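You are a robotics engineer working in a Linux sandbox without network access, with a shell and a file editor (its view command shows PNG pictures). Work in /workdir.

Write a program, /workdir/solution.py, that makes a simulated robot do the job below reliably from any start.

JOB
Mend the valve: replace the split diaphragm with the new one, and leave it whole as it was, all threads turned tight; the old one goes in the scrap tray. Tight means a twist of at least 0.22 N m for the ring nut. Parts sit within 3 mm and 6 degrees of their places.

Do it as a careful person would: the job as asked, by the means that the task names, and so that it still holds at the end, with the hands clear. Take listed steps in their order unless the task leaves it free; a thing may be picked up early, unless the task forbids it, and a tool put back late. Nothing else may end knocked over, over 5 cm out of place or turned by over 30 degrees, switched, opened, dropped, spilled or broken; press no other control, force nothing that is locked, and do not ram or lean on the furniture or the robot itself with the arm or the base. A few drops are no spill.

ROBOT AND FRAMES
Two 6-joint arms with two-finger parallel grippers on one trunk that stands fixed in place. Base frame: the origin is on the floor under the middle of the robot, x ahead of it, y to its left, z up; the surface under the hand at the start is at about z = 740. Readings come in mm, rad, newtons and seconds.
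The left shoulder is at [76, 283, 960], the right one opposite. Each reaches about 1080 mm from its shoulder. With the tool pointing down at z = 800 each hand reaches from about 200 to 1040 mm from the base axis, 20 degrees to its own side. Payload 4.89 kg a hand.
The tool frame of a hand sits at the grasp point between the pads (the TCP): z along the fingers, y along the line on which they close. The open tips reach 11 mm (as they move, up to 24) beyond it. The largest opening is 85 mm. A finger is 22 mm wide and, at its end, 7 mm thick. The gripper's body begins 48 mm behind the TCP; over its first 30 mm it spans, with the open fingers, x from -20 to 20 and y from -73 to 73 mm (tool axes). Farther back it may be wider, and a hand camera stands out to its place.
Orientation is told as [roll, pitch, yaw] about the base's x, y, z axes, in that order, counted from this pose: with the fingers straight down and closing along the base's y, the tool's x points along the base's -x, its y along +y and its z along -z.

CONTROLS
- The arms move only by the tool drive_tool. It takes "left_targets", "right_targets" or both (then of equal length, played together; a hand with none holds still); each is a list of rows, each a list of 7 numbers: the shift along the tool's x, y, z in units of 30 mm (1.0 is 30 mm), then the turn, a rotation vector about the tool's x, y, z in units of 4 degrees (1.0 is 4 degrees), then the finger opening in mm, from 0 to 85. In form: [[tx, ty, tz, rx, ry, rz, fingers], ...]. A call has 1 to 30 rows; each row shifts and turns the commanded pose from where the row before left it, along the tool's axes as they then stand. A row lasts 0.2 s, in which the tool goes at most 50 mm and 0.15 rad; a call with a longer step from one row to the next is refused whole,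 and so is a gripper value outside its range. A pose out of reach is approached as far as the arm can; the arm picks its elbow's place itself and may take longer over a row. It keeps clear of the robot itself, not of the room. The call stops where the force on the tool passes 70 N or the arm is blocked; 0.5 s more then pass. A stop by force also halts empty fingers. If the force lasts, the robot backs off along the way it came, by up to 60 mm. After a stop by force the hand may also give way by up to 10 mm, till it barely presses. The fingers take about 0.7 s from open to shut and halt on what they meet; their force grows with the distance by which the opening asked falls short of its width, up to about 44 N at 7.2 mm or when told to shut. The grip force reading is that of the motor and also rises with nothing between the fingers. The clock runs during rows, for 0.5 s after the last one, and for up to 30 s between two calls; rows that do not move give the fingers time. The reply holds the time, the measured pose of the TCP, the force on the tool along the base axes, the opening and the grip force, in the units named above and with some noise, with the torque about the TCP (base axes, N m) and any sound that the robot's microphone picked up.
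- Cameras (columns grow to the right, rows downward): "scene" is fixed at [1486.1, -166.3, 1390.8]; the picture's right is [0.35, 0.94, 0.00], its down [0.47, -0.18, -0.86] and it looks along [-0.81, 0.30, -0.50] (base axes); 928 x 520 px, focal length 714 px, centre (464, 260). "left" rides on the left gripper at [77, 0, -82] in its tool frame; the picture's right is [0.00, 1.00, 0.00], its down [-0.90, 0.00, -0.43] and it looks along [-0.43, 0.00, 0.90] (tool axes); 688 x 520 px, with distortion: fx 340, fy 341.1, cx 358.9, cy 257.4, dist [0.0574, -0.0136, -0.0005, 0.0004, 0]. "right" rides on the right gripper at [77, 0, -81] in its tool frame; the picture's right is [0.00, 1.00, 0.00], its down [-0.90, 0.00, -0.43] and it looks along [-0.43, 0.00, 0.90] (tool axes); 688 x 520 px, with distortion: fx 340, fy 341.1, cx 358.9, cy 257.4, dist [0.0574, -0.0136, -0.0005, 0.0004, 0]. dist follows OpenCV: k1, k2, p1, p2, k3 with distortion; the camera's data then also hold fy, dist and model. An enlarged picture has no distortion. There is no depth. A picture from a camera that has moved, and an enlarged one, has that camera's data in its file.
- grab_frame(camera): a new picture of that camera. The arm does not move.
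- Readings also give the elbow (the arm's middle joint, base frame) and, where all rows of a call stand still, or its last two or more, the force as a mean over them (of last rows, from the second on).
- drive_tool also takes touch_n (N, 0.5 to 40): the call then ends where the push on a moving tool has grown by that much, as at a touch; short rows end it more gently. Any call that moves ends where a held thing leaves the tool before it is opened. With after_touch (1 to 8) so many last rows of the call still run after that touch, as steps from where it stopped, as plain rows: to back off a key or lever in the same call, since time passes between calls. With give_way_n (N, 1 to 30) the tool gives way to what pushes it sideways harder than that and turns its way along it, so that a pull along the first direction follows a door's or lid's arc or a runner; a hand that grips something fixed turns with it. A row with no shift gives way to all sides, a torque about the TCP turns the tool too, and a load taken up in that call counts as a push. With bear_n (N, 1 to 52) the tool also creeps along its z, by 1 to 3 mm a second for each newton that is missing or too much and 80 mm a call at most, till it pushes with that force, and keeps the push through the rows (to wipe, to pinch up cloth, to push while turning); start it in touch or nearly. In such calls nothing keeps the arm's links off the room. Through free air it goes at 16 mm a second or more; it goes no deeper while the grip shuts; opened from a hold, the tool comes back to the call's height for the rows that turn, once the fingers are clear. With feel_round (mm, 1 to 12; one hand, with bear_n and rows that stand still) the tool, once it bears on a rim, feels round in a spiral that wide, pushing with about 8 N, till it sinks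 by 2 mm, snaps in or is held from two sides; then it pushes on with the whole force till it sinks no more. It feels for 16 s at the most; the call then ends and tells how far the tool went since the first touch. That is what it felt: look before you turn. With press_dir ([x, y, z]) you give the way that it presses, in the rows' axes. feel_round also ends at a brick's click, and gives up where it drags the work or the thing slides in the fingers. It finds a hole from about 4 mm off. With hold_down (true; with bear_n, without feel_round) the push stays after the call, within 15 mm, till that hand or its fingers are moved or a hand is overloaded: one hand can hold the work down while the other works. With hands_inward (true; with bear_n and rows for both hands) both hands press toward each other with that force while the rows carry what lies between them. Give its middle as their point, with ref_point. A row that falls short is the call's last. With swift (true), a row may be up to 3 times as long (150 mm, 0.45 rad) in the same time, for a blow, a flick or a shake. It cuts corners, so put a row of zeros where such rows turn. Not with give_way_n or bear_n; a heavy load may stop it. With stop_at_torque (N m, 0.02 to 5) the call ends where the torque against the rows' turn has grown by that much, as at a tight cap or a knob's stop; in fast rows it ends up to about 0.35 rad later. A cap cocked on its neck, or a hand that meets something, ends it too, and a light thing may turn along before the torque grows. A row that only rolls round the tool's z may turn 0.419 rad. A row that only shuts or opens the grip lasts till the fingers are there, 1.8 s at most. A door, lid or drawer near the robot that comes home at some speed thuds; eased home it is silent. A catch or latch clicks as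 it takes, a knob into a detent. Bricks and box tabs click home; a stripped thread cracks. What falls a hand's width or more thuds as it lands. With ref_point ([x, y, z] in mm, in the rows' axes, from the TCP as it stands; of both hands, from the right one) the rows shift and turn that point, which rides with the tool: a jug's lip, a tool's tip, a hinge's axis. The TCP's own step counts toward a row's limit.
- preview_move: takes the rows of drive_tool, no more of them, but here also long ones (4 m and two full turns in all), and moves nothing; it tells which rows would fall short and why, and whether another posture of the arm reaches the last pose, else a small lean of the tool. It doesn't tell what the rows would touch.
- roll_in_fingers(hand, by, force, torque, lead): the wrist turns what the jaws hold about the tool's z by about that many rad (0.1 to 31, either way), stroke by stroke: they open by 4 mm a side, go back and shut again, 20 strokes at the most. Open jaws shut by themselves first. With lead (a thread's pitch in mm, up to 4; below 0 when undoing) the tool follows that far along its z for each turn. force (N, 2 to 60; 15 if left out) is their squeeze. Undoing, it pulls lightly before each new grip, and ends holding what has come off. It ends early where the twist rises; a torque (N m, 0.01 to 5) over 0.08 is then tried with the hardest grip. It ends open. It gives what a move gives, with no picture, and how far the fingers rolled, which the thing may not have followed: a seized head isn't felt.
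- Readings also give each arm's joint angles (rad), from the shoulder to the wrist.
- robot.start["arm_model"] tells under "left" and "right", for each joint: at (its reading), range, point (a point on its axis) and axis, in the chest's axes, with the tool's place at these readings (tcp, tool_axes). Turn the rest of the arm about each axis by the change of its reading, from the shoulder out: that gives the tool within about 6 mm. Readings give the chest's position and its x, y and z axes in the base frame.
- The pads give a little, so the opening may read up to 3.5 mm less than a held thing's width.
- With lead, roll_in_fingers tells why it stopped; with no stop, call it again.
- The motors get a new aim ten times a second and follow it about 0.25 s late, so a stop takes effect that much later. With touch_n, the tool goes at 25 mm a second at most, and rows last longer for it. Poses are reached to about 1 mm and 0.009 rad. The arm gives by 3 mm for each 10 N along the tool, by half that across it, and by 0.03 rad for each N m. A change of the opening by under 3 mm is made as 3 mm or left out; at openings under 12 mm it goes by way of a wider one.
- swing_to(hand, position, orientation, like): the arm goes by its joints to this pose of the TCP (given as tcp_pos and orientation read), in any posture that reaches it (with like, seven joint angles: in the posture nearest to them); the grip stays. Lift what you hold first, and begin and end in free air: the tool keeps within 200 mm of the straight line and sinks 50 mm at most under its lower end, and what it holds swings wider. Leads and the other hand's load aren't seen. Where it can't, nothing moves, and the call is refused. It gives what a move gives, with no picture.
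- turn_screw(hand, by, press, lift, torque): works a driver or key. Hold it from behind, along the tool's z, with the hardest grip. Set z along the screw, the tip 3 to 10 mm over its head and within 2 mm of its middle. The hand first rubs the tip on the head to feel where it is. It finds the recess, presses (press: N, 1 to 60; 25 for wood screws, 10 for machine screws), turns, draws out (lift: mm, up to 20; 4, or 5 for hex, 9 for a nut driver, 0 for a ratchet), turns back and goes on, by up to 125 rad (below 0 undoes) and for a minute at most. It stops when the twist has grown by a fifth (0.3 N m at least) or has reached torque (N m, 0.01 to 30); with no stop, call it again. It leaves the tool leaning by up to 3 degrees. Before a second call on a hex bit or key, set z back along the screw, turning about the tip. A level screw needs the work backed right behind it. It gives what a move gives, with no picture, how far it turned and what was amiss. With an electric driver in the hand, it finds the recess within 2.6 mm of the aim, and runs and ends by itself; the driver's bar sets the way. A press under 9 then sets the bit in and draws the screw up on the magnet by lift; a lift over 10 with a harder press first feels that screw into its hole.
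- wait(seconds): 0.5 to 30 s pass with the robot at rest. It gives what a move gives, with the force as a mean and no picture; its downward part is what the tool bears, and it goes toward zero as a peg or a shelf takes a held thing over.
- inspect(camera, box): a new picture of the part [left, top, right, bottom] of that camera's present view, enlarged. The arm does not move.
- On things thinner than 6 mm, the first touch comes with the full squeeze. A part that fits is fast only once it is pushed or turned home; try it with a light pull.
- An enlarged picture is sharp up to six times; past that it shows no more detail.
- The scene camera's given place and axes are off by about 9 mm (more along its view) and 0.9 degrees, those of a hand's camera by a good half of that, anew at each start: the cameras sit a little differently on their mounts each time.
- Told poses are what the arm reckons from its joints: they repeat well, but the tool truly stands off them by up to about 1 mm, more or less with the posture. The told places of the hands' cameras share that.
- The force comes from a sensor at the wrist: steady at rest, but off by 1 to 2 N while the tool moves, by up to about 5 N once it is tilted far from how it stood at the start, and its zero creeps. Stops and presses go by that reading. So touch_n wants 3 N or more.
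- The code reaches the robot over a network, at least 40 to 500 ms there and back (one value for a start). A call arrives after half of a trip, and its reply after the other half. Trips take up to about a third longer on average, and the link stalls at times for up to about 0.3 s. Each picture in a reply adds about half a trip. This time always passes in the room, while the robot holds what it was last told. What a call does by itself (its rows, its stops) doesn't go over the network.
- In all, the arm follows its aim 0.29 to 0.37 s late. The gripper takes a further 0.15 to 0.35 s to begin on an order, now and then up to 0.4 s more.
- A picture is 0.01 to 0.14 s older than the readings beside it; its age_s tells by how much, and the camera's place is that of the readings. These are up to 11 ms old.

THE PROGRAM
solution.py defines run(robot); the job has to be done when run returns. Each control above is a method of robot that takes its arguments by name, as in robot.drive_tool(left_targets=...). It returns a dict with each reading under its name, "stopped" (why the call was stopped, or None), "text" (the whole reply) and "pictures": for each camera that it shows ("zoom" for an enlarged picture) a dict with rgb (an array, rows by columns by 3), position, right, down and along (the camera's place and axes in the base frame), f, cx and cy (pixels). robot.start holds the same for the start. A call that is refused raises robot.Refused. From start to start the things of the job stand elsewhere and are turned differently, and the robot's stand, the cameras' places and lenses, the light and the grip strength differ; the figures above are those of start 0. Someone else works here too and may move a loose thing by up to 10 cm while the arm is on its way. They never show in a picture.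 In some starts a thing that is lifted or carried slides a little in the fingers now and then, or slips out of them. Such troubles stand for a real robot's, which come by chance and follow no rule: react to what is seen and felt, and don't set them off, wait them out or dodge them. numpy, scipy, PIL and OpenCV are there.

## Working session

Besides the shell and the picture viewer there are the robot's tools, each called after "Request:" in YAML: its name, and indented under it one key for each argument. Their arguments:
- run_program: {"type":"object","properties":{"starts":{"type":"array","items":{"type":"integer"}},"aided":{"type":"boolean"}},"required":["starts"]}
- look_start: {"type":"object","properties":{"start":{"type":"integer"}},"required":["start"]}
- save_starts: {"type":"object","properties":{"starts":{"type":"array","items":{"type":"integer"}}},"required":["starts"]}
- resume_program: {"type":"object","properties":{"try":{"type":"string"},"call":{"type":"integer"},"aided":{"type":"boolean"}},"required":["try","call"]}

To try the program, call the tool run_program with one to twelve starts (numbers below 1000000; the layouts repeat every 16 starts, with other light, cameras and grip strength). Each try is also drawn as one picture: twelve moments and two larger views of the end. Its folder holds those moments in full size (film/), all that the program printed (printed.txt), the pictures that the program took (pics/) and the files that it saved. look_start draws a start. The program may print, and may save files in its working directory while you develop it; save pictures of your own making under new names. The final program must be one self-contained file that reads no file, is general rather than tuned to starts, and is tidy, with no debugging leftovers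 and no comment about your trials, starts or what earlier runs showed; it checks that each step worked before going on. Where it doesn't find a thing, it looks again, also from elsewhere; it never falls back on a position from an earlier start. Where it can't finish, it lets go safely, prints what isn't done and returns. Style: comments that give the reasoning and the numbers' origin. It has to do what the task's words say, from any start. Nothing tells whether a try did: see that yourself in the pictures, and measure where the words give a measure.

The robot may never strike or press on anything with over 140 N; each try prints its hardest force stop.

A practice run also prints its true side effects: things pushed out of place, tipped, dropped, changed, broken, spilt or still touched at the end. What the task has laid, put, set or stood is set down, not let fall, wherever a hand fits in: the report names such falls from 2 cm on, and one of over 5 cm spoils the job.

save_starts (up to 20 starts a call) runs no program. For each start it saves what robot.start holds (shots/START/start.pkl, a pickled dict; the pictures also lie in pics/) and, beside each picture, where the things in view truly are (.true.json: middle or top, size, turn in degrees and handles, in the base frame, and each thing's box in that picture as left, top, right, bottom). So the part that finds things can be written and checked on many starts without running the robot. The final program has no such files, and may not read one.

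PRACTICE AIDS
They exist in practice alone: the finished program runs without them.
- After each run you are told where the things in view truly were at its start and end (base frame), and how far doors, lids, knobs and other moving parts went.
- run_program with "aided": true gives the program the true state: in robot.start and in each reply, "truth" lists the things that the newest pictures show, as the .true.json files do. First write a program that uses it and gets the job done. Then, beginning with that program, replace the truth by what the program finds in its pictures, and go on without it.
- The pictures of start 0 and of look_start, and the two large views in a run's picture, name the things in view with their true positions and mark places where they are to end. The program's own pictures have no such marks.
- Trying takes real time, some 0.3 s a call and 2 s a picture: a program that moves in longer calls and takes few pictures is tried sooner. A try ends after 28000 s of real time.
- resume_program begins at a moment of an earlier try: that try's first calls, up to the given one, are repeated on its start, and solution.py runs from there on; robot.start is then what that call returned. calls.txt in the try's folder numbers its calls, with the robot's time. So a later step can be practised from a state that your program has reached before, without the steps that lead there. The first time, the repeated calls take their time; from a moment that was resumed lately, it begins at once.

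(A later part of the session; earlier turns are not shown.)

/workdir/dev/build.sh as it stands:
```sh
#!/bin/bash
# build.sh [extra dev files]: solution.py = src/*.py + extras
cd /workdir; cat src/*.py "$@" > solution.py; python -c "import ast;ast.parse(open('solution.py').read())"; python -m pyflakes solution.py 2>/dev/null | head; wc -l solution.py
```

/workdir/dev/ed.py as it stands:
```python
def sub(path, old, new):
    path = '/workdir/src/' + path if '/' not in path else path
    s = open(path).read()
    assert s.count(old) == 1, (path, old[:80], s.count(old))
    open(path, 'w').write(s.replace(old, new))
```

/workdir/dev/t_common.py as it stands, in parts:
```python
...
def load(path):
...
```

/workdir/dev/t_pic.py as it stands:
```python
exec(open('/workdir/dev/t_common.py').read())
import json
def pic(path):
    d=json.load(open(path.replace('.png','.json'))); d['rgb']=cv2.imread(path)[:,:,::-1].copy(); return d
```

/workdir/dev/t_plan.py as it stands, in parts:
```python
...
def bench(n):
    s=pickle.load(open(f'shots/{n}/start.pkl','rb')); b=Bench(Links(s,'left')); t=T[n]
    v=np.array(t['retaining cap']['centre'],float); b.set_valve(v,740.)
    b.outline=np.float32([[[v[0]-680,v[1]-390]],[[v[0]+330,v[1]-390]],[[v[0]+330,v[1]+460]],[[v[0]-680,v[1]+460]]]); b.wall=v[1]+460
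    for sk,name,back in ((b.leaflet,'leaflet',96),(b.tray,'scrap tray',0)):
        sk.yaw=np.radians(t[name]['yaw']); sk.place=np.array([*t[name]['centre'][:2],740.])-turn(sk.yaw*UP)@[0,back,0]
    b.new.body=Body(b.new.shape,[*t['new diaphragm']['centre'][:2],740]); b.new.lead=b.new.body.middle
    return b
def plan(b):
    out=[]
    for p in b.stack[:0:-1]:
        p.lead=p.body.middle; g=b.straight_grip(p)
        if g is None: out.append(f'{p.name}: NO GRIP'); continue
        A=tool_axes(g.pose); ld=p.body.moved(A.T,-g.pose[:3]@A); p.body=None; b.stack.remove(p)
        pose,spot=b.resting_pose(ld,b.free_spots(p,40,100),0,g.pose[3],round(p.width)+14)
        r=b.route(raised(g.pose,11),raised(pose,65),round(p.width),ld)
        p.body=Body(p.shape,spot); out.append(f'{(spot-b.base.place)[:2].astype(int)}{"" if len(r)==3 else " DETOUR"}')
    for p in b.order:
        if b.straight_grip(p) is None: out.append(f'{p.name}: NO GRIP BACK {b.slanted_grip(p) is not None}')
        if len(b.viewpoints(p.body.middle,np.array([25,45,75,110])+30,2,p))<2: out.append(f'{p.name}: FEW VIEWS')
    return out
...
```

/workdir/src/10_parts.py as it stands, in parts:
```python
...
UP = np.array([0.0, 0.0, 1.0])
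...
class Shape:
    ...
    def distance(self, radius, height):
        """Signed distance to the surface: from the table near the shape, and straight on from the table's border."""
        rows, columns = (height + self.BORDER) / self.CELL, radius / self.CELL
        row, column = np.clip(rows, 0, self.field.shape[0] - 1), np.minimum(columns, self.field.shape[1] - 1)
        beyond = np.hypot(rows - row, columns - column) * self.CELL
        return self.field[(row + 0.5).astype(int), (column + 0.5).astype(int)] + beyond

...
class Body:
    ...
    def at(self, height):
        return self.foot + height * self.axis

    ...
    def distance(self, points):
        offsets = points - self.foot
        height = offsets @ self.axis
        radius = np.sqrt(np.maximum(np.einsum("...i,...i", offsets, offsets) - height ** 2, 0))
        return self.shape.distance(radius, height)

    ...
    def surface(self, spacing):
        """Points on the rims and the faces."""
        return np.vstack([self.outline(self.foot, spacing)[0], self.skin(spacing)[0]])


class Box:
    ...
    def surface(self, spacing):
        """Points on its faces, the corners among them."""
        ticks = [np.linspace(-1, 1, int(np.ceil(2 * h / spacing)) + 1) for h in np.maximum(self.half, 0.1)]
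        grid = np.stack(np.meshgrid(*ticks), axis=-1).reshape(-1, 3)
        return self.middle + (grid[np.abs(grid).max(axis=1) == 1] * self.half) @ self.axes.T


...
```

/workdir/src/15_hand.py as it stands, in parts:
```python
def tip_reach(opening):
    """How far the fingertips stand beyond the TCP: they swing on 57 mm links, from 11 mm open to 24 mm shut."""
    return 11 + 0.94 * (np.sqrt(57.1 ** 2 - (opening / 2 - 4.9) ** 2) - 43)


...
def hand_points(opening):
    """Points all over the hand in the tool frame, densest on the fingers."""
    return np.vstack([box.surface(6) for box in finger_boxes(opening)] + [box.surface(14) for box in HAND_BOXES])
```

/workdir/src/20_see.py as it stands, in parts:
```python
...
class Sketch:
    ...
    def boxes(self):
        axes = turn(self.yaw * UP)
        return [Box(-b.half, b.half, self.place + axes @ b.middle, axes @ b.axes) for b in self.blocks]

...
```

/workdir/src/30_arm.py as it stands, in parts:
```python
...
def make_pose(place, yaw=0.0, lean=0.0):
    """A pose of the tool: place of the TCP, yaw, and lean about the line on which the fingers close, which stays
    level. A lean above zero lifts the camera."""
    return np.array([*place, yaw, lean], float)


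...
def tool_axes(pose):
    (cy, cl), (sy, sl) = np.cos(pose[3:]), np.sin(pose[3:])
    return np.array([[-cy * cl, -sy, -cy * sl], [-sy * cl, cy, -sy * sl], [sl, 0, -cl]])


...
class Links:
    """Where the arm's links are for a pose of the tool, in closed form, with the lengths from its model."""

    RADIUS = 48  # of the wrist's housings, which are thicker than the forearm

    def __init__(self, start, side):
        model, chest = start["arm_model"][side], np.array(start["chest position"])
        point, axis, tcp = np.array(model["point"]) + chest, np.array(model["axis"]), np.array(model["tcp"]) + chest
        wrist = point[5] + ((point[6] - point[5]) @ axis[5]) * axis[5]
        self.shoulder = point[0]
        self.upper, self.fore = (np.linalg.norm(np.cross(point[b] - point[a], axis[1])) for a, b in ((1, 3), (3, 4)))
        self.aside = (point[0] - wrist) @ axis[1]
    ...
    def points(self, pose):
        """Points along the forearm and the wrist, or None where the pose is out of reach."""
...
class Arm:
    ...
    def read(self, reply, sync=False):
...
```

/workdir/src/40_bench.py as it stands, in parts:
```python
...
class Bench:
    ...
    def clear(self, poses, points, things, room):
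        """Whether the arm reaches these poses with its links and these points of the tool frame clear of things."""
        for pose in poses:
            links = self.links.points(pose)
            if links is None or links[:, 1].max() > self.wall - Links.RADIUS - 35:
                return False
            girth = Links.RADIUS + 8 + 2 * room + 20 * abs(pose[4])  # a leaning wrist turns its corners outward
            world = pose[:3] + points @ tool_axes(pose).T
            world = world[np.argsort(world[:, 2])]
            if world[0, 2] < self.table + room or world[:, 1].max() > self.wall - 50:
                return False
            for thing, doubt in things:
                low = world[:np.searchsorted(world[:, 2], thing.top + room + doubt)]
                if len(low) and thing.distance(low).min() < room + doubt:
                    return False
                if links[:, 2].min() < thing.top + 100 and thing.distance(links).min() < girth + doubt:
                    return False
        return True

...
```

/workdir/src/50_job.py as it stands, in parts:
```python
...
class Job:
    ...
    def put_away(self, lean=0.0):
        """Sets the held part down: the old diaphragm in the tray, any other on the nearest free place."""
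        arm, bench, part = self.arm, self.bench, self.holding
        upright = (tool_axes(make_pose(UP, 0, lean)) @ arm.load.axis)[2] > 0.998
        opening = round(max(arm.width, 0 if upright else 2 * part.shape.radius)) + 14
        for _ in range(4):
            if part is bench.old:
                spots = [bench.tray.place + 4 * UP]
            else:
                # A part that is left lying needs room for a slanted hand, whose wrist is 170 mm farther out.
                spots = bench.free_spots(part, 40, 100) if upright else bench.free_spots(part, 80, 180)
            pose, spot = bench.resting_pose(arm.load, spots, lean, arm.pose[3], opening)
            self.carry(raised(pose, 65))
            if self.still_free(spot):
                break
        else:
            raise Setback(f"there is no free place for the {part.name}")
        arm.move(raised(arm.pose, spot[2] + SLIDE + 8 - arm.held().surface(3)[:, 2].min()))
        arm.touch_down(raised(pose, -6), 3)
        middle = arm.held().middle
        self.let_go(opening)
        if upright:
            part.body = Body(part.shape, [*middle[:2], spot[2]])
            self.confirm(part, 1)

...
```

```bash
cd /workdir && python - <<'E'
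__name__='x'
exec(open('/workdir/dev/t_plan.py').read())
for n in range(16):
    b=bench(n); o=''
    for p in (b.new,b.nut):
        pose=make_pose(p.body.at(p.tips+tip_reach(p.width)),0); L=b.links.points(pose)
        if L is None: o+=f' {p.name} unreachable'; continue
        box=b.leaflet.boxes()[0]; d=box.distance(L); i=d.argmin()
        W=pose[:3]+hand_points(p.width+14)@tool_axes(pose).T
        o+=f' | {p.name} link {i//8}.{i%8} {L[i].astype(int)} d={d[i]:.0f} hand {box.distance(W).min():.0f} ymax {L[:,1].max()-b.wall:.0f}'
    print(n,b.leaflet.place[:2].astype(int)-b.base.place[:2],round(np.degrees(b.leaflet.yaw)),o)
print(b.links.__dict__)
E
```

```text
0 [-20. 233.] 1  | new diaphragm link 1.7 [ 680  443 1017] d=49 hand 36 ymax -147 | ring nut link 1.7 [ 829  299 1050] d=194 hand 193 ymax -241
1 [-117.  181.] 3  | new diaphragm link 0.3 [ 535  254 1119] d=213 hand 223 ymax -286 | ring nut link 0.2 [ 554  329 1101] d=141 hand 151 ymax -241
2 [13. 95.] 5  | new diaphragm link 1.7 [ 713  334 1017] d=13 hand 13 ymax -222 | ring nut link 1.7 [ 829  299 1050] d=68 hand 67 ymax -241
3 [-126.  142.] -2  | new diaphragm link 1.7 [ 568  358 1017] d=96 hand 91 ymax -259 | ring nut link 1.7 [ 771  345 1050] d=116 hand 106 ymax -266
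4 [-21. 156.] 13  new diaphragm unreachable | ring nut link 1.7 [ 771  345 1050] d=119 hand 123 ymax -266
5 [ 24. 211.] 5  | new diaphragm link 1.7 [ 739  218 1017] d=219 hand 229 ymax -281 | ring nut link 1.7 [ 829  299 1050] d=168 hand 170 ymax -241
6 [-69. 166.] 21  | new diaphragm link 1.7 [ 626  309 1017] d=47 hand 57 ymax -234 | ring nut link 0.3 [ 609  319 1091] d=91 hand 144 ymax -241
7 [ 15. 123.] 12  | new diaphragm link 1.7 [ 678  276 1017] d=69 hand 78 ymax -251 | ring nut link 1.7 [ 781  300 1050] d=82 hand 87 ymax -239
8 [ 42. 102.] 7  | new diaphragm link 1.7 [ 703  227 1017] d=108 hand 117 ymax -276 | ring nut link 1.7 [ 781  300 1050] d=68 hand 69 ymax -239
9 [ 56. 134.] 17  | new diaphragm link 1.7 [ 605  249 1017] d=139 hand 138 ymax -313 | ring nut link 1.7 [ 771  345 1050] d=77 hand 83 ymax -266
10 [ 43. 117.] 12  | new diaphragm link 1.7 [ 675  308 1017] d=45 hand 31 ymax -235 | ring nut link 1.7 [ 829  299 1050] d=73 hand 77 ymax -241
11 [-100.  183.] 4  | new diaphragm link 0.3 [ 558  229 1097] d=222 hand 258 ymax -304 | ring nut link 0.3 [ 609  319 1091] d=142 hand 153 ymax -241
12 [11. 94.] 1  | new diaphragm link 1.7 [ 598  231 1017] d=125 hand 123 ymax -271 | ring nut link 1.7 [ 781  300 1050] d=71 hand 67 ymax -239
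13 [-132.   77.] 5  | new diaphragm link 0.1 [ 523  357 1058] d=86 hand 109 ymax -325 | ring nut link 1.7 [ 810  390 1050] d=70 hand 62 ymax -295
14 [ -9. 128.] -10  | new diaphragm link 1.7 [ 755  225 1017] d=174 hand 168 ymax -278 | ring nut link 1.7 [ 829  299 1050] d=112 hand 94 ymax -241
15 [144. 133.] 16  | new diaphragm link 1.7 [ 686  265 1017] d=134 hand 123 ymax -307 | ring nut link 1.7 [ 771  345 1050] d=60 hand 62 ymax -266
{'shoulder': array([ 60. , 420. , 959.9]), 'upper': np.float64(425.04174248704237), 'fore': np.float64(391.9824322918046), 'aside': np.float64(134.02701999999996), 'wrist': np.float64(100.05033705738786), 'tool': np.float64(241.99012348556667), 'roll_range': 3.05433}
```

```bash
cd /workdir && sed -n '222,236p' runs/022_start9/calls.txt; ls runs/022_start9/*.pkl | head; python - <<'E'
exec(open('/workdir/dev/t_pic.py').read())
d=load('runs/022_start9/examine_204.pkl'); b=d['bench']
box=b.leaflet.boxes()[0]; print(b.leaflet.place,np.degrees(b.leaflet.yaw))
for yaw in (30,0,60,-30,90):
  for up in (0,30,65):
    A=tool_axes(make_pose(UP,np.radians(yaw),np.radians(45)))
    pose=make_pose(np.array([720,138.5,748+up])-18*A[:,2],np.radians(yaw),np.radians(45)); L=b.links.points(pose)
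    if L is None: print(yaw,up,None); continue
    dd=box.distance(L); i=dd.argmin(); W=pose[:3]+hand_points(42)@A.T
    print(yaw,up,f'link {i//8}.{i%8}',L[i],round(dd[i]),'hand',round(box.distance(W).min()))
import glob
for f in sorted(glob.glob('runs/022_start9/pics/2[4-6]*.json')):
    j=json.load(open(f)); print(f[-14:],np.array(j['position']),np.array(j['along']))
E
```

```text
222 626.6 s drive_tool
223 628.8 s drive_tool
224 635.5 s drive_tool
225 637.2 s drive_tool
226 637.3 s inspect
227 639.5 s drive_tool
228 643.8 s drive_tool
229 644.9 s drive_tool
230 646.4 s drive_tool
231 648.1 s drive_tool
232 649.8 s drive_tool
233 656.6 s drive_tool
234 656.7 s inspect
235 660.8 s drive_tool
236 660.9 s inspect
runs/022_start9/examine_134.pkl
runs/022_start9/examine_167.pkl
runs/022_start9/examine_204.pkl
runs/022_start9/examine_31.pkl
runs/022_start9/examine_398.pkl
runs/022_start9/examine_432.pkl
runs/022_start9/examine_521.pkl
runs/022_start9/examine_560.pkl
runs/022_start9/examine_603.pkl
runs/022_start9/examine_710.pkl
[907.84 313.25 740.44] 17.406890057563224
30 0 link 1.7 [812.86 389.31 995.77] 24 hand 41
30 30 link 1.7 [ 812.86  389.31 1025.77] 37 hand 55
30 65 link 1.7 [ 812.86  389.31 1060.77] 63 hand 70
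0 0 link 0.3 [ 636.65  320.62 1022.56] 66 hand 71
0 30 None
0 65 None
60 0 link 2.3 [721.61 384.37 977.56] -1 hand 24
60 30 link 2.2 [ 721.27  406.37 1007.56] 8 hand 38
60 65 link 2.3 [ 721.61  384.37 1042.56] 37 hand 53
-30 0 None
-30 30 None
-30 65 None
90 0 link 3.4 [677.27 320.02 934.25] 21 hand -2
90 30 link 3.4 [677.27 320.02 964.25] 33 hand 9
90 65 link 3.4 [677.27 320.02 999.25] 49 hand 24
/242_zoom.json [630.7  33.7 887.8] [ 0.   -0.43 -0.9 ]
/244_zoom.json [553.  -43.1 888. ] [ 0.43  0.   -0.9 ]
/246_zoom.json [553.4 -43.5 889.2] [ 0.43  0.   -0.9 ]
/248_zoom.json [630.9  33.5 887.9] [-0.   -0.43 -0.9 ]
249_scene.json [1254.1  -28.6 1606.5] [-0.6   0.2  -0.77]
/263_zoom.json [712.2 151.4 944.5] [ 0.17 -0.29 -0.94]
```

```bash
cd /workdir && python - <<'E'
exec(open('/workdir/dev/ed.py').read())
J='src/50_job.py'; B='src/40_bench.py'
sub('src/30_arm.py',"RADIUS = 48  # of the wrist's housings, which are thicker than the forearm","RADIUS = 40  # of the forearm and the wrist's housings")
sub(B,"self.wall - Links.RADIUS - 35","self.wall - Links.RADIUS - 45")
sub(B,'''            girth = Links.RADIUS + 8 + 2 * room + 20 * abs(pose[4])  # a leaning wrist turns its corners outward
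''','''            girth = Links.RADIUS + room + 20 * abs(pose[4])  # a leaning wrist turns its corners outward
''')
sub(B,'''                if links[:, 2].min() < thing.top + 100 and thing.distance(links).min() < girth + doubt:
''','''                low = links[links[:, 2] < thing.top + girth]  # heights are well known, the rest needs a margin
                if len(low) and thing.distance(low).min() < girth + room + doubt + 14:
''')
E
python dev/t_plan.py; cat > dev/t_plan2.py <<'E'
__name__='x'
exec(open('/workdir/dev/t_plan.py').read())
rng=np.random.default_rng(int(sys.argv[1]))
for k in range(64):
    n=k%16; b=bench(n)
    while True:
        a=rng.uniform(0,6.28); sh=rng.uniform(60,100)*np.array([np.cos(a),np.sin(a),0]); b.leaflet.place=b.leaflet.place+sh
        box=b.leaflet.boxes()[1]; 
        if box.distance(np.vstack([t.surface(5) for t in b.base.boxes()+[b.new.body]+b.tray.boxes()])).min()>15 and box.surface(20)[:,1].max()<b.wall: break
        b.leaflet.place=b.leaflet.place-sh
    try: r=[x for x in plan(b) if 'NO' in x or 'FEW' in x or 'DET' in x]
    except Setback as e: r=[str(e)]
    if r: print(n,(b.leaflet.place-b.base.place)[:2].round(),round(np.degrees(b.leaflet.yaw)),'gap',round(float(b.leaflet.boxes()[1].distance(b.base.place))),r)
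E
python dev/t_plan2.py 1
```

```text
0 [900. 130.] tray [-225. -136.] new [-119.  160.] [-120  -80] [-140  -10] [-140   80] [-220    0] [-50  90] new diaphragm: NO GRIP BACK True
1 [900. 130.] tray [-229.    8.] new [-126. -100.] [-170 -160] [-240 -120] [-220 -230] [-290 -180] [-120  -30]
2 [900. 130.] tray [-211.  -61.] new [-112.   37.] [-170 -160] [-220 -220] [-300 -180] [-330 -100] [-270   30] new diaphragm: NO GRIP BACK True
3 [850. 180.] tray [-300. -106.] new [-207.   11.] [ -60 -120] [-110 -180] [-130  -80] [-190 -170] [-120    0]
4 [850. 180.] tray [-107. -119.] new [138. -68.] [-140 -240] [-210  -70] [-240 -150] [-220 -240] [-150    0] new diaphragm: NO GRIP BACK True
5 [900. 130.] tray [-254.  -29.] new [-113.  -89.] [-160 -150] [-130  -10] [-210 -220] [-130   70] [-220 -140]
6 [900. 130.] tray [-221. -121.] new [-211.    7.] [-120  -80] [-130    0] [-290 -250] [-330 -150] [-310  -30] new diaphragm: NO GRIP BACK True
7 [850. 130.] tray [-245. -156.] new [-114.  -28.] [ -80 -110] [-210  -30] [-300  -40] [-290   50] [-120 -160]
8 [850. 130.] tray [-277. -171.] new [-100.  -80.] [-110 -150] [-180  -80] [-230  -10] [-180 -250] [-290  -60]
9 [850. 180.] tray [-308.  -15.] new [-201. -109.] [ -60 -120] [-100 -190] [-140  -50] [-180 -190] [-130 -130]
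10 [900. 130.] tray [-143. -108.] new [-159.    7.] [-220 -220] [-260 -150] [-240  -10] [-300  -80] [-280 -230] new diaphragm: NO GRIP BACK True
11 [900. 130.] tray [-292.   23.] new [-100. -136.] [-130  -70] [-170 -170] [-140   10] [-210 -100] [-240 -160]
12 [850. 130.] tray [-102. -144.] new [-214.  -78.] [-130  -30] [-190 -240] [-240 -170] [-240    0] [-280 -100]
13 [900. 230.] tray [ -82. -166.] new [ 35. -63.] [-130  -40] [-190 -100] [-190 -250] [-230 -170] [-240  -50]
14 [900. 130.] tray [-237.  -70.] new [-95. -81.] [-130  -20] [-190 -190] [-260 -240] [-160   50] [-230   60]
15 [850. 180.] tray [-249. -111.] new [-109.  -90.] [ -80 -160] [-150 -180] [-140  -10] [-190 -250] [-220    0]
0 [-117.  226.] 1 gap 228 ['new diaphragm: NO GRIP BACK True']
2 [-45.  77.] 5 gap 80 ['new diaphragm: NO GRIP BACK True']
4 [ 30. 213.] 13 gap 201 ['new diaphragm: NO GRIP BACK True']
7 [102. 102.] 12 gap 78 ['new diaphragm: NO GRIP BACK True']
0 [-71. 201.] 1 gap 202 ['new diaphragm: NO GRIP BACK True']
3 [-150.   79.] -2 gap 74 ['new diaphragm: NO GRIP BACK True']
4 [-68. 193.] 13 gap 203 ['new diaphragm: NO GRIP BACK True']
6 [-134.  148.] 21 gap 186 ['new diaphragm: NO GRIP BACK True']
10 [-36.  69.] 12 gap 75 ['new diaphragm: NO GRIP BACK True']
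0 [-111.  230.] 1 gap 232 ['new diaphragm: NO GRIP BACK True']
4 [-97. 220.] 13 gap 236 ['new diaphragm: NO GRIP BACK True']
2 [ 61. 145.] 5 gap 139 ['new diaphragm: NO GRIP BACK True']
4 [ 1. 75.] 13 gap 73 ['new diaphragm: NO GRIP BACK True']
6 [-126.  124.] 21 gap 161 ['new diaphragm: NO GRIP BACK True']
```

```bash
cd /workdir && sed -i 's/bench.free_spots(part, 40, 100) if upright/bench.free_spots(part, 36, 60) if upright/' src/50_job.py && sed -i 's/free_spots(p,40,100)/free_spots(p,36,60)/' dev/t_plan.py && python dev/t_plan.py && dev/build.sh dev/hooks.py dev/inject.py
```

```text
0 [900. 130.] tray [-225. -136.] new [-119.  160.] [ -90 -110] [-130  -50] [-150   30] [-40 100] [-190  -30] new diaphragm: NO GRIP BACK True
1 [900. 130.] tray [-229.    8.] new [-126. -100.] [-130 -170] [-200 -130] [-180 -230] [-120   70] [-120  -40]
2 [900. 130.] tray [-211.  -61.] new [-112.   37.] [ -90 -110] [-130 -170] [-210 -190] [-290 -170] [-250 -250] new diaphragm: NO GRIP BACK True
3 [850. 180.] tray [-300. -106.] new [-207.   11.] [ -40 -120] [-110 -120] [ -60 -200] [-130  -40] [-130 -180]
4 [850. 180.] tray [-107. -119.] new [138. -68.] [-100 -240] [-170 -230] [-210  -60] [-230 -140] [-120    0] new diaphragm: NO GRIP BACK True
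5 [900. 130.] tray [-254.  -29.] new [-113.  -89.] [-120 -160] [-130  -20] [-200 -150] [-170 -230] [-120   50]
6 [900. 130.] tray [-221. -121.] new [-211.    7.] [ -90 -110] [-130  -40] [-180 -250] [-270 -250] [-310 -160] new diaphragm: NO GRIP BACK True
7 [850. 130.] tray [-245. -156.] new [-114.  -28.] [ -50 -120] [ -90 -180] [-140 -250] [-120 -110] [-170  -60]
8 [850. 130.] tray [-277. -171.] new [-100.  -80.] [ -40 -110] [ -90 -160] [-180  -80] [-120 -230] [-160 -150]
9 [850. 180.] tray [-308.  -15.] new [-201. -109.] [ -40 -120] [-110 -120] [ -60 -200] [-130  -40] [-130 -180]
10 [900. 130.] tray [-143. -108.] new [-159.    7.] [-160 -220] [-230 -210] [-240  -10] [-260 -140] [-280  -80] new diaphragm: NO GRIP BACK True
11 [900. 130.] tray [-292.   23.] new [-100. -136.] [-120  -70] [-170 -120] [-150 -200] [-130    0] [-180  -50]
12 [850. 130.] tray [-102. -144.] new [-214.  -78.] [-120  -30] [-190  -10] [-200 -230] [-240 -150] [-250  -30]
13 [900. 230.] tray [ -82. -166.] new [ 35. -63.] [-120  -40] [-180  -90] [-180 -250] [-210 -160] [-230  -50]
14 [900. 130.] tray [-237.  -70.] new [-95. -81.] [-110 -150] [-140  -20] [-160 -210] [-170   50] [-230 -190]
15 [850. 180.] tray [-249. -111.] new [-109.  -90.] [ -40 -120] [ -90 -170] [-110 -250] [-130  -20] [-150 -140]
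1764 solution.py
```

Request:
run_program:
  starts: [16,17,22,26,31,34,36,45]
  aided: true

```text
start 16: the program ran to its end; ended at 2330 s after 914 calls; force stops 0; side effects: none; picture: runs/024_start16/film.png
truly, at the start (base frame, mm): new diaphragm middle [781.0, 290.0, 754.0], turned -101.0 degrees; solenoid coil middle [900.0, 130.0, 823.0], turned 0.0 degrees; ring nut middle [900.0, 130.0, 795.0], turned 0.0 degrees; retaining cap middle [900.0, 130.0, 848.0], turned 0.0 degrees; scrap tray top [675.0, -6.0, 744.0], turned 141.0 degrees; scrap tray middle [675.0, -6.0, 751.0], turned 141.0 degrees; leaflet middle [879.0, 459.0, 873.0], turned 1.0 degrees
truly, at the end (base frame, mm): plunger middle [900.0, 130.0, 822.0], turned -23.0 degrees; guide tube middle [900.0, 130.0, 821.0], turned 6.0 degrees; solenoid coil middle [900.0, 131.0, 823.0], turned 3.0 degrees; ring nut middle [900.0, 130.0, 795.0], turned -41.0 degrees; retaining cap middle [900.0, 130.0, 848.0], turned 34.0 degrees; split diaphragm middle [676.0, -5.0, 757.0], turned 0.0 degrees; scrap tray top [675.0, -6.0, 744.0], turned 141.0 degrees; scrap tray middle [675.0, -6.0, 751.0], turned 141.0 degrees
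Setback: the cap slipped out of the fingers.
Setback: the cap slipped out of the fingers.
Setback: the ring nut slipped out of the fingers.
Setback: the ring nut slipped out of the fingers.
Setback: the plunger slipped out of the fingers.
Setback: the plunger is nowhere to be seen.
Setback: the plunger is nowhere to be seen.
Setback: the plunger slipped out of the fingers.
Setback: the split diaphragm slipped out of the fingers.
The valve is mended.

start 17: the program ran to its end; ended at 2364 s after 919 calls; force stops 0; side effects: none; picture: runs/024_start17/film.png
truly, at the start (base frame, mm): new diaphragm middle [774.0, 30.0, 754.0], turned 36.0 degrees; solenoid coil middle [900.0, 130.0, 823.0], turned 0.0 degrees; ring nut middle [900.0, 130.0, 795.0], turned 0.0 degrees; retaining cap middle [900.0, 130.0, 848.0], turned 0.0 degrees; scrap tray top [671.0, 138.0, 744.0], turned -31.0 degrees; leaflet middle [778.0, 408.0, 873.0], turned 3.0 degrees; scrap tray middle [671.0, 138.0, 751.0], turned -31.0 degrees
truly, at the end (base frame, mm): guide tube middle [901.0, 130.0, 821.0], turned 0.0 degrees; solenoid coil middle [699.0, 1.0, 758.0], turned -1.0 degrees; ring nut middle [751.0, -19.0, 758.0], turned 157.0 degrees; retaining cap middle [771.0, -39.0, 747.0], turned 0.0 degrees; split diaphragm middle [669.0, 140.0, 757.0], turned 0.0 degrees; scrap tray top [671.0, 138.0, 744.0], turned -31.0 degrees; scrap tray middle [671.0, 138.0, 751.0], turned -31.0 degrees; leaflet middle [778.0, 408.0, 873.0], turned 3.0 degrees
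Setback: the plunger slipped out of the fingers.
Setback: the new diaphragm slipped out of the fingers.
Setback: the new diaphragm slipped out of the fingers.
Setback: the plunger slipped out of the fingers.
Setback: the ring nut slipped out of the fingers.
Setback: the ring nut slipped out of the fingers.
Setback: the cap is nowhere to be seen.
Setback: the cap is nowhere to be seen.
Setback: the cap is nowhere to be seen.
Setback: the cap is nowhere to be seen.
Not done: the ring nut isn't on the valve; the coil isn't on the valve; the cap isn't on the valve; the ring nut isn't tight.

start 22: the program ran to its end; ended at 2122 s after 778 calls; force stops 0; side effects: none; picture: runs/024_start22/film.png
truly, at the start (base frame, mm): new diaphragm middle [689.0, 137.0, 754.0], turned 13.0 degrees; solenoid coil middle [900.0, 130.0, 823.0], turned 0.0 degrees; ring nut middle [900.0, 130.0, 795.0], turned 0.0 degrees; retaining cap middle [900.0, 130.0, 848.0], turned 0.0 degrees; scrap tray top [679.0, 9.0, 744.0], turned 106.0 degrees; scrap tray middle [679.0, 9.0, 751.0], turned 106.0 degrees; leaflet middle [797.0, 386.0, 873.0], turned 21.0 degrees
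truly, at the end (base frame, mm): new diaphragm middle [901.0, 130.0, 801.0], turned 28.0 degrees; plunger middle [900.0, 130.0, 822.0], turned -1.0 degrees; guide tube middle [900.0, 130.0, 821.0], turned -1.0 degrees; solenoid coil middle [900.0, 131.0, 823.0], turned -161.0 degrees; ring nut middle [900.0, 130.0, 795.0], turned -69.0 degrees; retaining cap middle [900.0, 130.0, 848.0], turned 98.0 degrees; split diaphragm middle [652.0, -2.0, 757.0], turned 0.0 degrees; scrap tray top [652.0, -2.0, 744.0], turned 113.0 degrees; scrap tray middle [652.0, -2.0, 751.0], turned 113.0 degrees; leaflet middle [797.0, 386.0, 873.0], turned 21.0 degrees
Setback: the cap slipped out of the fingers.
Setback: the coil slipped out of the fingers.
Setback: the coil slipped out of the fingers.
Setback: the ring nut slipped out of the fingers.
Setback: the split diaphragm slipped out of the fingers.
Setback: the new diaphragm slipped out of the fingers.
Setback: the new diaphragm slipped out of the fingers.
The valve is mended.

start 26: the program ran to its end; ended at 380 s after 152 calls; force stops 0; side effects: none; picture: runs/024_start26/film.png
truly, at the start (base frame, mm): new diaphragm middle [741.0, 137.0, 754.0], turned 143.0 degrees; solenoid coil middle [900.0, 130.0, 823.0], turned 0.0 degrees; ring nut middle [900.0, 130.0, 795.0], turned 0.0 degrees; retaining cap middle [900.0, 130.0, 848.0], turned 0.0 degrees; scrap tray top [757.0, 22.0, 744.0], turned 16.0 degrees; scrap tray middle [757.0, 22.0, 751.0], turned 16.0 degrees
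truly, at the end (base frame, mm): new diaphragm middle [741.0, 137.0, 754.0], turned 143.0 degrees; guide tube middle [900.0, 130.0, 821.0], turned 0.0 degrees; solenoid coil middle [1008.0, 93.0, 759.0], turned 107.0 degrees; ring nut middle [900.0, 130.0, 795.0], turned 0.0 degrees; retaining cap middle [828.0, 44.0, 747.0], turned -4.0 degrees; scrap tray top [757.0, 22.0, 744.0], turned 16.0 degrees; scrap tray middle [757.0, 22.0, 751.0], turned 16.0 degrees; leaflet middle [924.0, 341.0, 873.0], turned 12.0 degrees
Setback: the cap slipped out of the fingers.
Setback: the coil slipped out of the fingers.
Setback: there is no room to take hold of the coil.
Setback: there is no room to take hold of the coil.
Setback: there is no room to take hold of the coil.
Setback: there is no room to take hold of the coil.
Not done: the new diaphragm isn't on the valve; the coil isn't on the valve; the cap isn't on the valve; the split diaphragm isn't in the scrap tray.

start 31: the program ran to its end; ended at 2353 s after 873 calls; force stops 0; side effects: none; picture: runs/024_start31/film.png
truly, at the start (base frame, mm): new diaphragm middle [741.0, 90.0, 754.0], turned -31.0 degrees; solenoid coil middle [850.0, 180.0, 823.0], turned 0.0 degrees; ring nut middle [850.0, 180.0, 795.0], turned 0.0 degrees; retaining cap middle [850.0, 180.0, 848.0], turned 0.0 degrees; scrap tray top [601.0, 69.0, 744.0], turned -109.0 degrees; scrap tray middle [601.0, 69.0, 751.0], turned -109.0 degrees
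truly, at the end (base frame, mm): guide tube middle [850.0, 180.0, 821.0], turned -4.0 degrees; solenoid coil middle [850.0, 180.0, 823.0], turned -25.0 degrees; ring nut middle [850.0, 180.0, 795.0], turned 108.0 degrees; retaining cap middle [850.0, 180.0, 848.0], turned 109.0 degrees; split diaphragm middle [599.0, 69.0, 753.0], turned 60.0 degrees; scrap tray top [601.0, 69.0, 744.0], turned -109.0 degrees; scrap tray middle [601.0, 69.0, 751.0], turned -109.0 degrees
Setback: the cap slipped out of the fingers.
Setback: the cap slipped out of the fingers.
Setback: the cap slipped out of the fingers.
Setback: the plunger slipped out of the fingers.
Setback: the plunger slipped out of the fingers.
Setback: the split diaphragm slipped out of the fingers.
Setback: the new diaphragm slipped out of the fingers.
Setback: the ring nut slipped out of the fingers.
Setback: the coil slipped out of the fingers.
Setback: the coil slipped out of the fingers.
The valve is mended.

start 34: the program ran to its end; ended at 2218 s after 800 calls; force stops 0; side effects: none; picture: runs/024_start34/film.png
truly, at the start (base frame, mm): new diaphragm middle [788.0, 167.0, 754.0], turned -152.0 degrees; solenoid coil middle [900.0, 130.0, 823.0], turned 0.0 degrees; ring nut middle [900.0, 130.0, 795.0], turned 0.0 degrees; retaining cap middle [900.0, 130.0, 848.0], turned 0.0 degrees; scrap tray top [689.0, 69.0, 744.0], turned 24.0 degrees; leaflet middle [905.0, 321.0, 873.0], turned 5.0 degrees; scrap tray middle [689.0, 69.0, 751.0], turned 24.0 degrees
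truly, at the end (base frame, mm): guide tube middle [900.0, 130.0, 821.0], turned -105.0 degrees; solenoid coil middle [900.0, 130.0, 823.0], turned 0.0 degrees; ring nut middle [900.0, 130.0, 795.0], turned 99.0 degrees; retaining cap middle [900.0, 130.0, 848.0], turned 0.0 degrees; split diaphragm middle [688.0, 68.0, 757.0], turned 4.0 degrees; scrap tray top [688.0, 70.0, 744.0], turned 23.0 degrees; scrap tray middle [688.0, 70.0, 751.0], turned 23.0 degrees; leaflet middle [905.0, 321.0, 873.0], turned 5.0 degrees
Setback: the plunger slipped out of the fingers.
Setback: the plunger slipped out of the fingers.
Setback: the split diaphragm slipped out of the fingers.
Setback: the split diaphragm slipped out of the fingers.
Setback: the guide tube slipped out of the fingers.
Setback: the guide tube slipped out of the fingers.
Setback: the hand has no free way there.
Setback: the coil slipped out of the fingers.
The valve is mended.

start 36: the program ran to its end; ended at 836 s after 304 calls; force stops 0; side effects: none; picture: runs/024_start36/film.png
truly, at the start (base frame, mm): new diaphragm middle [988.0, 112.0, 754.0], turned -112.0 degrees; solenoid coil middle [850.0, 180.0, 823.0], turned 0.0 degrees; ring nut middle [850.0, 180.0, 795.0], turned 0.0 degrees; retaining cap middle [850.0, 180.0, 848.0], turned 0.0 degrees; scrap tray top [743.0, 61.0, 744.0], turned -105.0 degrees; leaflet middle [808.0, 430.0, 873.0], turned 13.0 degrees; scrap tray middle [743.0, 61.0, 751.0], turned -105.0 degrees
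truly, at the end (base frame, mm): new diaphragm middle [988.0, 112.0, 754.0], turned -112.0 degrees; plunger middle [850.0, 180.0, 822.0], turned 0.0 degrees; guide tube middle [858.0, -31.0, 754.0], turned 101.0 degrees; solenoid coil middle [848.0, 56.0, 758.0], turned 0.0 degrees; ring nut middle [830.0, 105.0, 749.0], turned 124.0 degrees; retaining cap middle [951.0, 0.0, 747.0], turned 26.0 degrees; split diaphragm middle [850.0, 180.0, 801.0], turned 0.0 degrees; scrap tray top [743.0, 61.0, 744.0], turned -105.0 degrees; scrap tray middle [743.0, 61.0, 751.0], turned -105.0 degrees; leaflet middle [808.0, 430.0, 873.0], turned 13.0 degrees
Setback: the cap slipped out of the fingers.
Setback: the coil slipped out of the fingers.
Setback: the ring nut slipped out of the fingers.
Setback: the guide tube slipped out of the fingers.
Setback: the guide tube slipped out of the fingers.
Setback: the hand has no free way there.
Setback: the hand has no free way there.
Setback: the hand has no free way there.
Setback: the hand has no free way there.
Not done: the new diaphragm isn't on the valve; the guide tube isn't on the valve; the ring nut isn't on the valve; the coil isn't on the valve; the cap isn't on the valve; the split diaphragm isn't in the scrap tray; the ring nut isn't tight.

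start 45: the program ran to its end; ended at 1930 s after 577 calls; force stops 1, the hardest at 70 N; side effects: wv coil on the floor; picture: runs/024_start45/film.png
truly, at the start (base frame, mm): new diaphragm middle [935.0, 167.0, 754.0], turned 136.0 degrees; solenoid coil middle [900.0, 230.0, 823.0], turned 0.0 degrees; ring nut middle [900.0, 230.0, 795.0], turned 0.0 degrees; retaining cap middle [900.0, 230.0, 848.0], turned 0.0 degrees; scrap tray top [818.0, 64.0, 744.0], turned 157.0 degrees; leaflet middle [760.0, 403.0, 873.0], turned 5.0 degrees
truly, at the end (base frame, mm): new diaphragm middle [935.0, 167.0, 754.0], turned 136.0 degrees; guide tube middle [900.0, 230.0, 821.0], turned 0.0 degrees; solenoid coil middle [1193.0, -1815.0, 19.0], turned -109.0 degrees; ring nut middle [900.0, 230.0, 795.0], turned 0.0 degrees; retaining cap middle [778.0, 138.0, 747.0], turned 4.0 degrees; scrap tray top [818.0, 64.0, 744.0], turned 157.0 degrees; scrap tray middle [818.0, 64.0, 751.0], turned 157.0 degrees; leaflet middle [761.0, 402.0, 873.0], turned 5.0 degrees
Setback: the cap slipped out of the fingers.
Setback: the coil slipped out of the fingers.
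Setback: the coil slipped out of the fingers.
Setback: the coil is nowhere to be seen.
Setback: the coil is nowhere to be seen.
Setback: the coil is nowhere to be seen.
Setback: the hand was stopped on its way.
Setback: the coil is nowhere to be seen.
Not done: the new diaphragm isn't on the valve; the coil isn't on the valve; the cap isn't on the valve; the split diaphragm isn't in the scrap tray.
```

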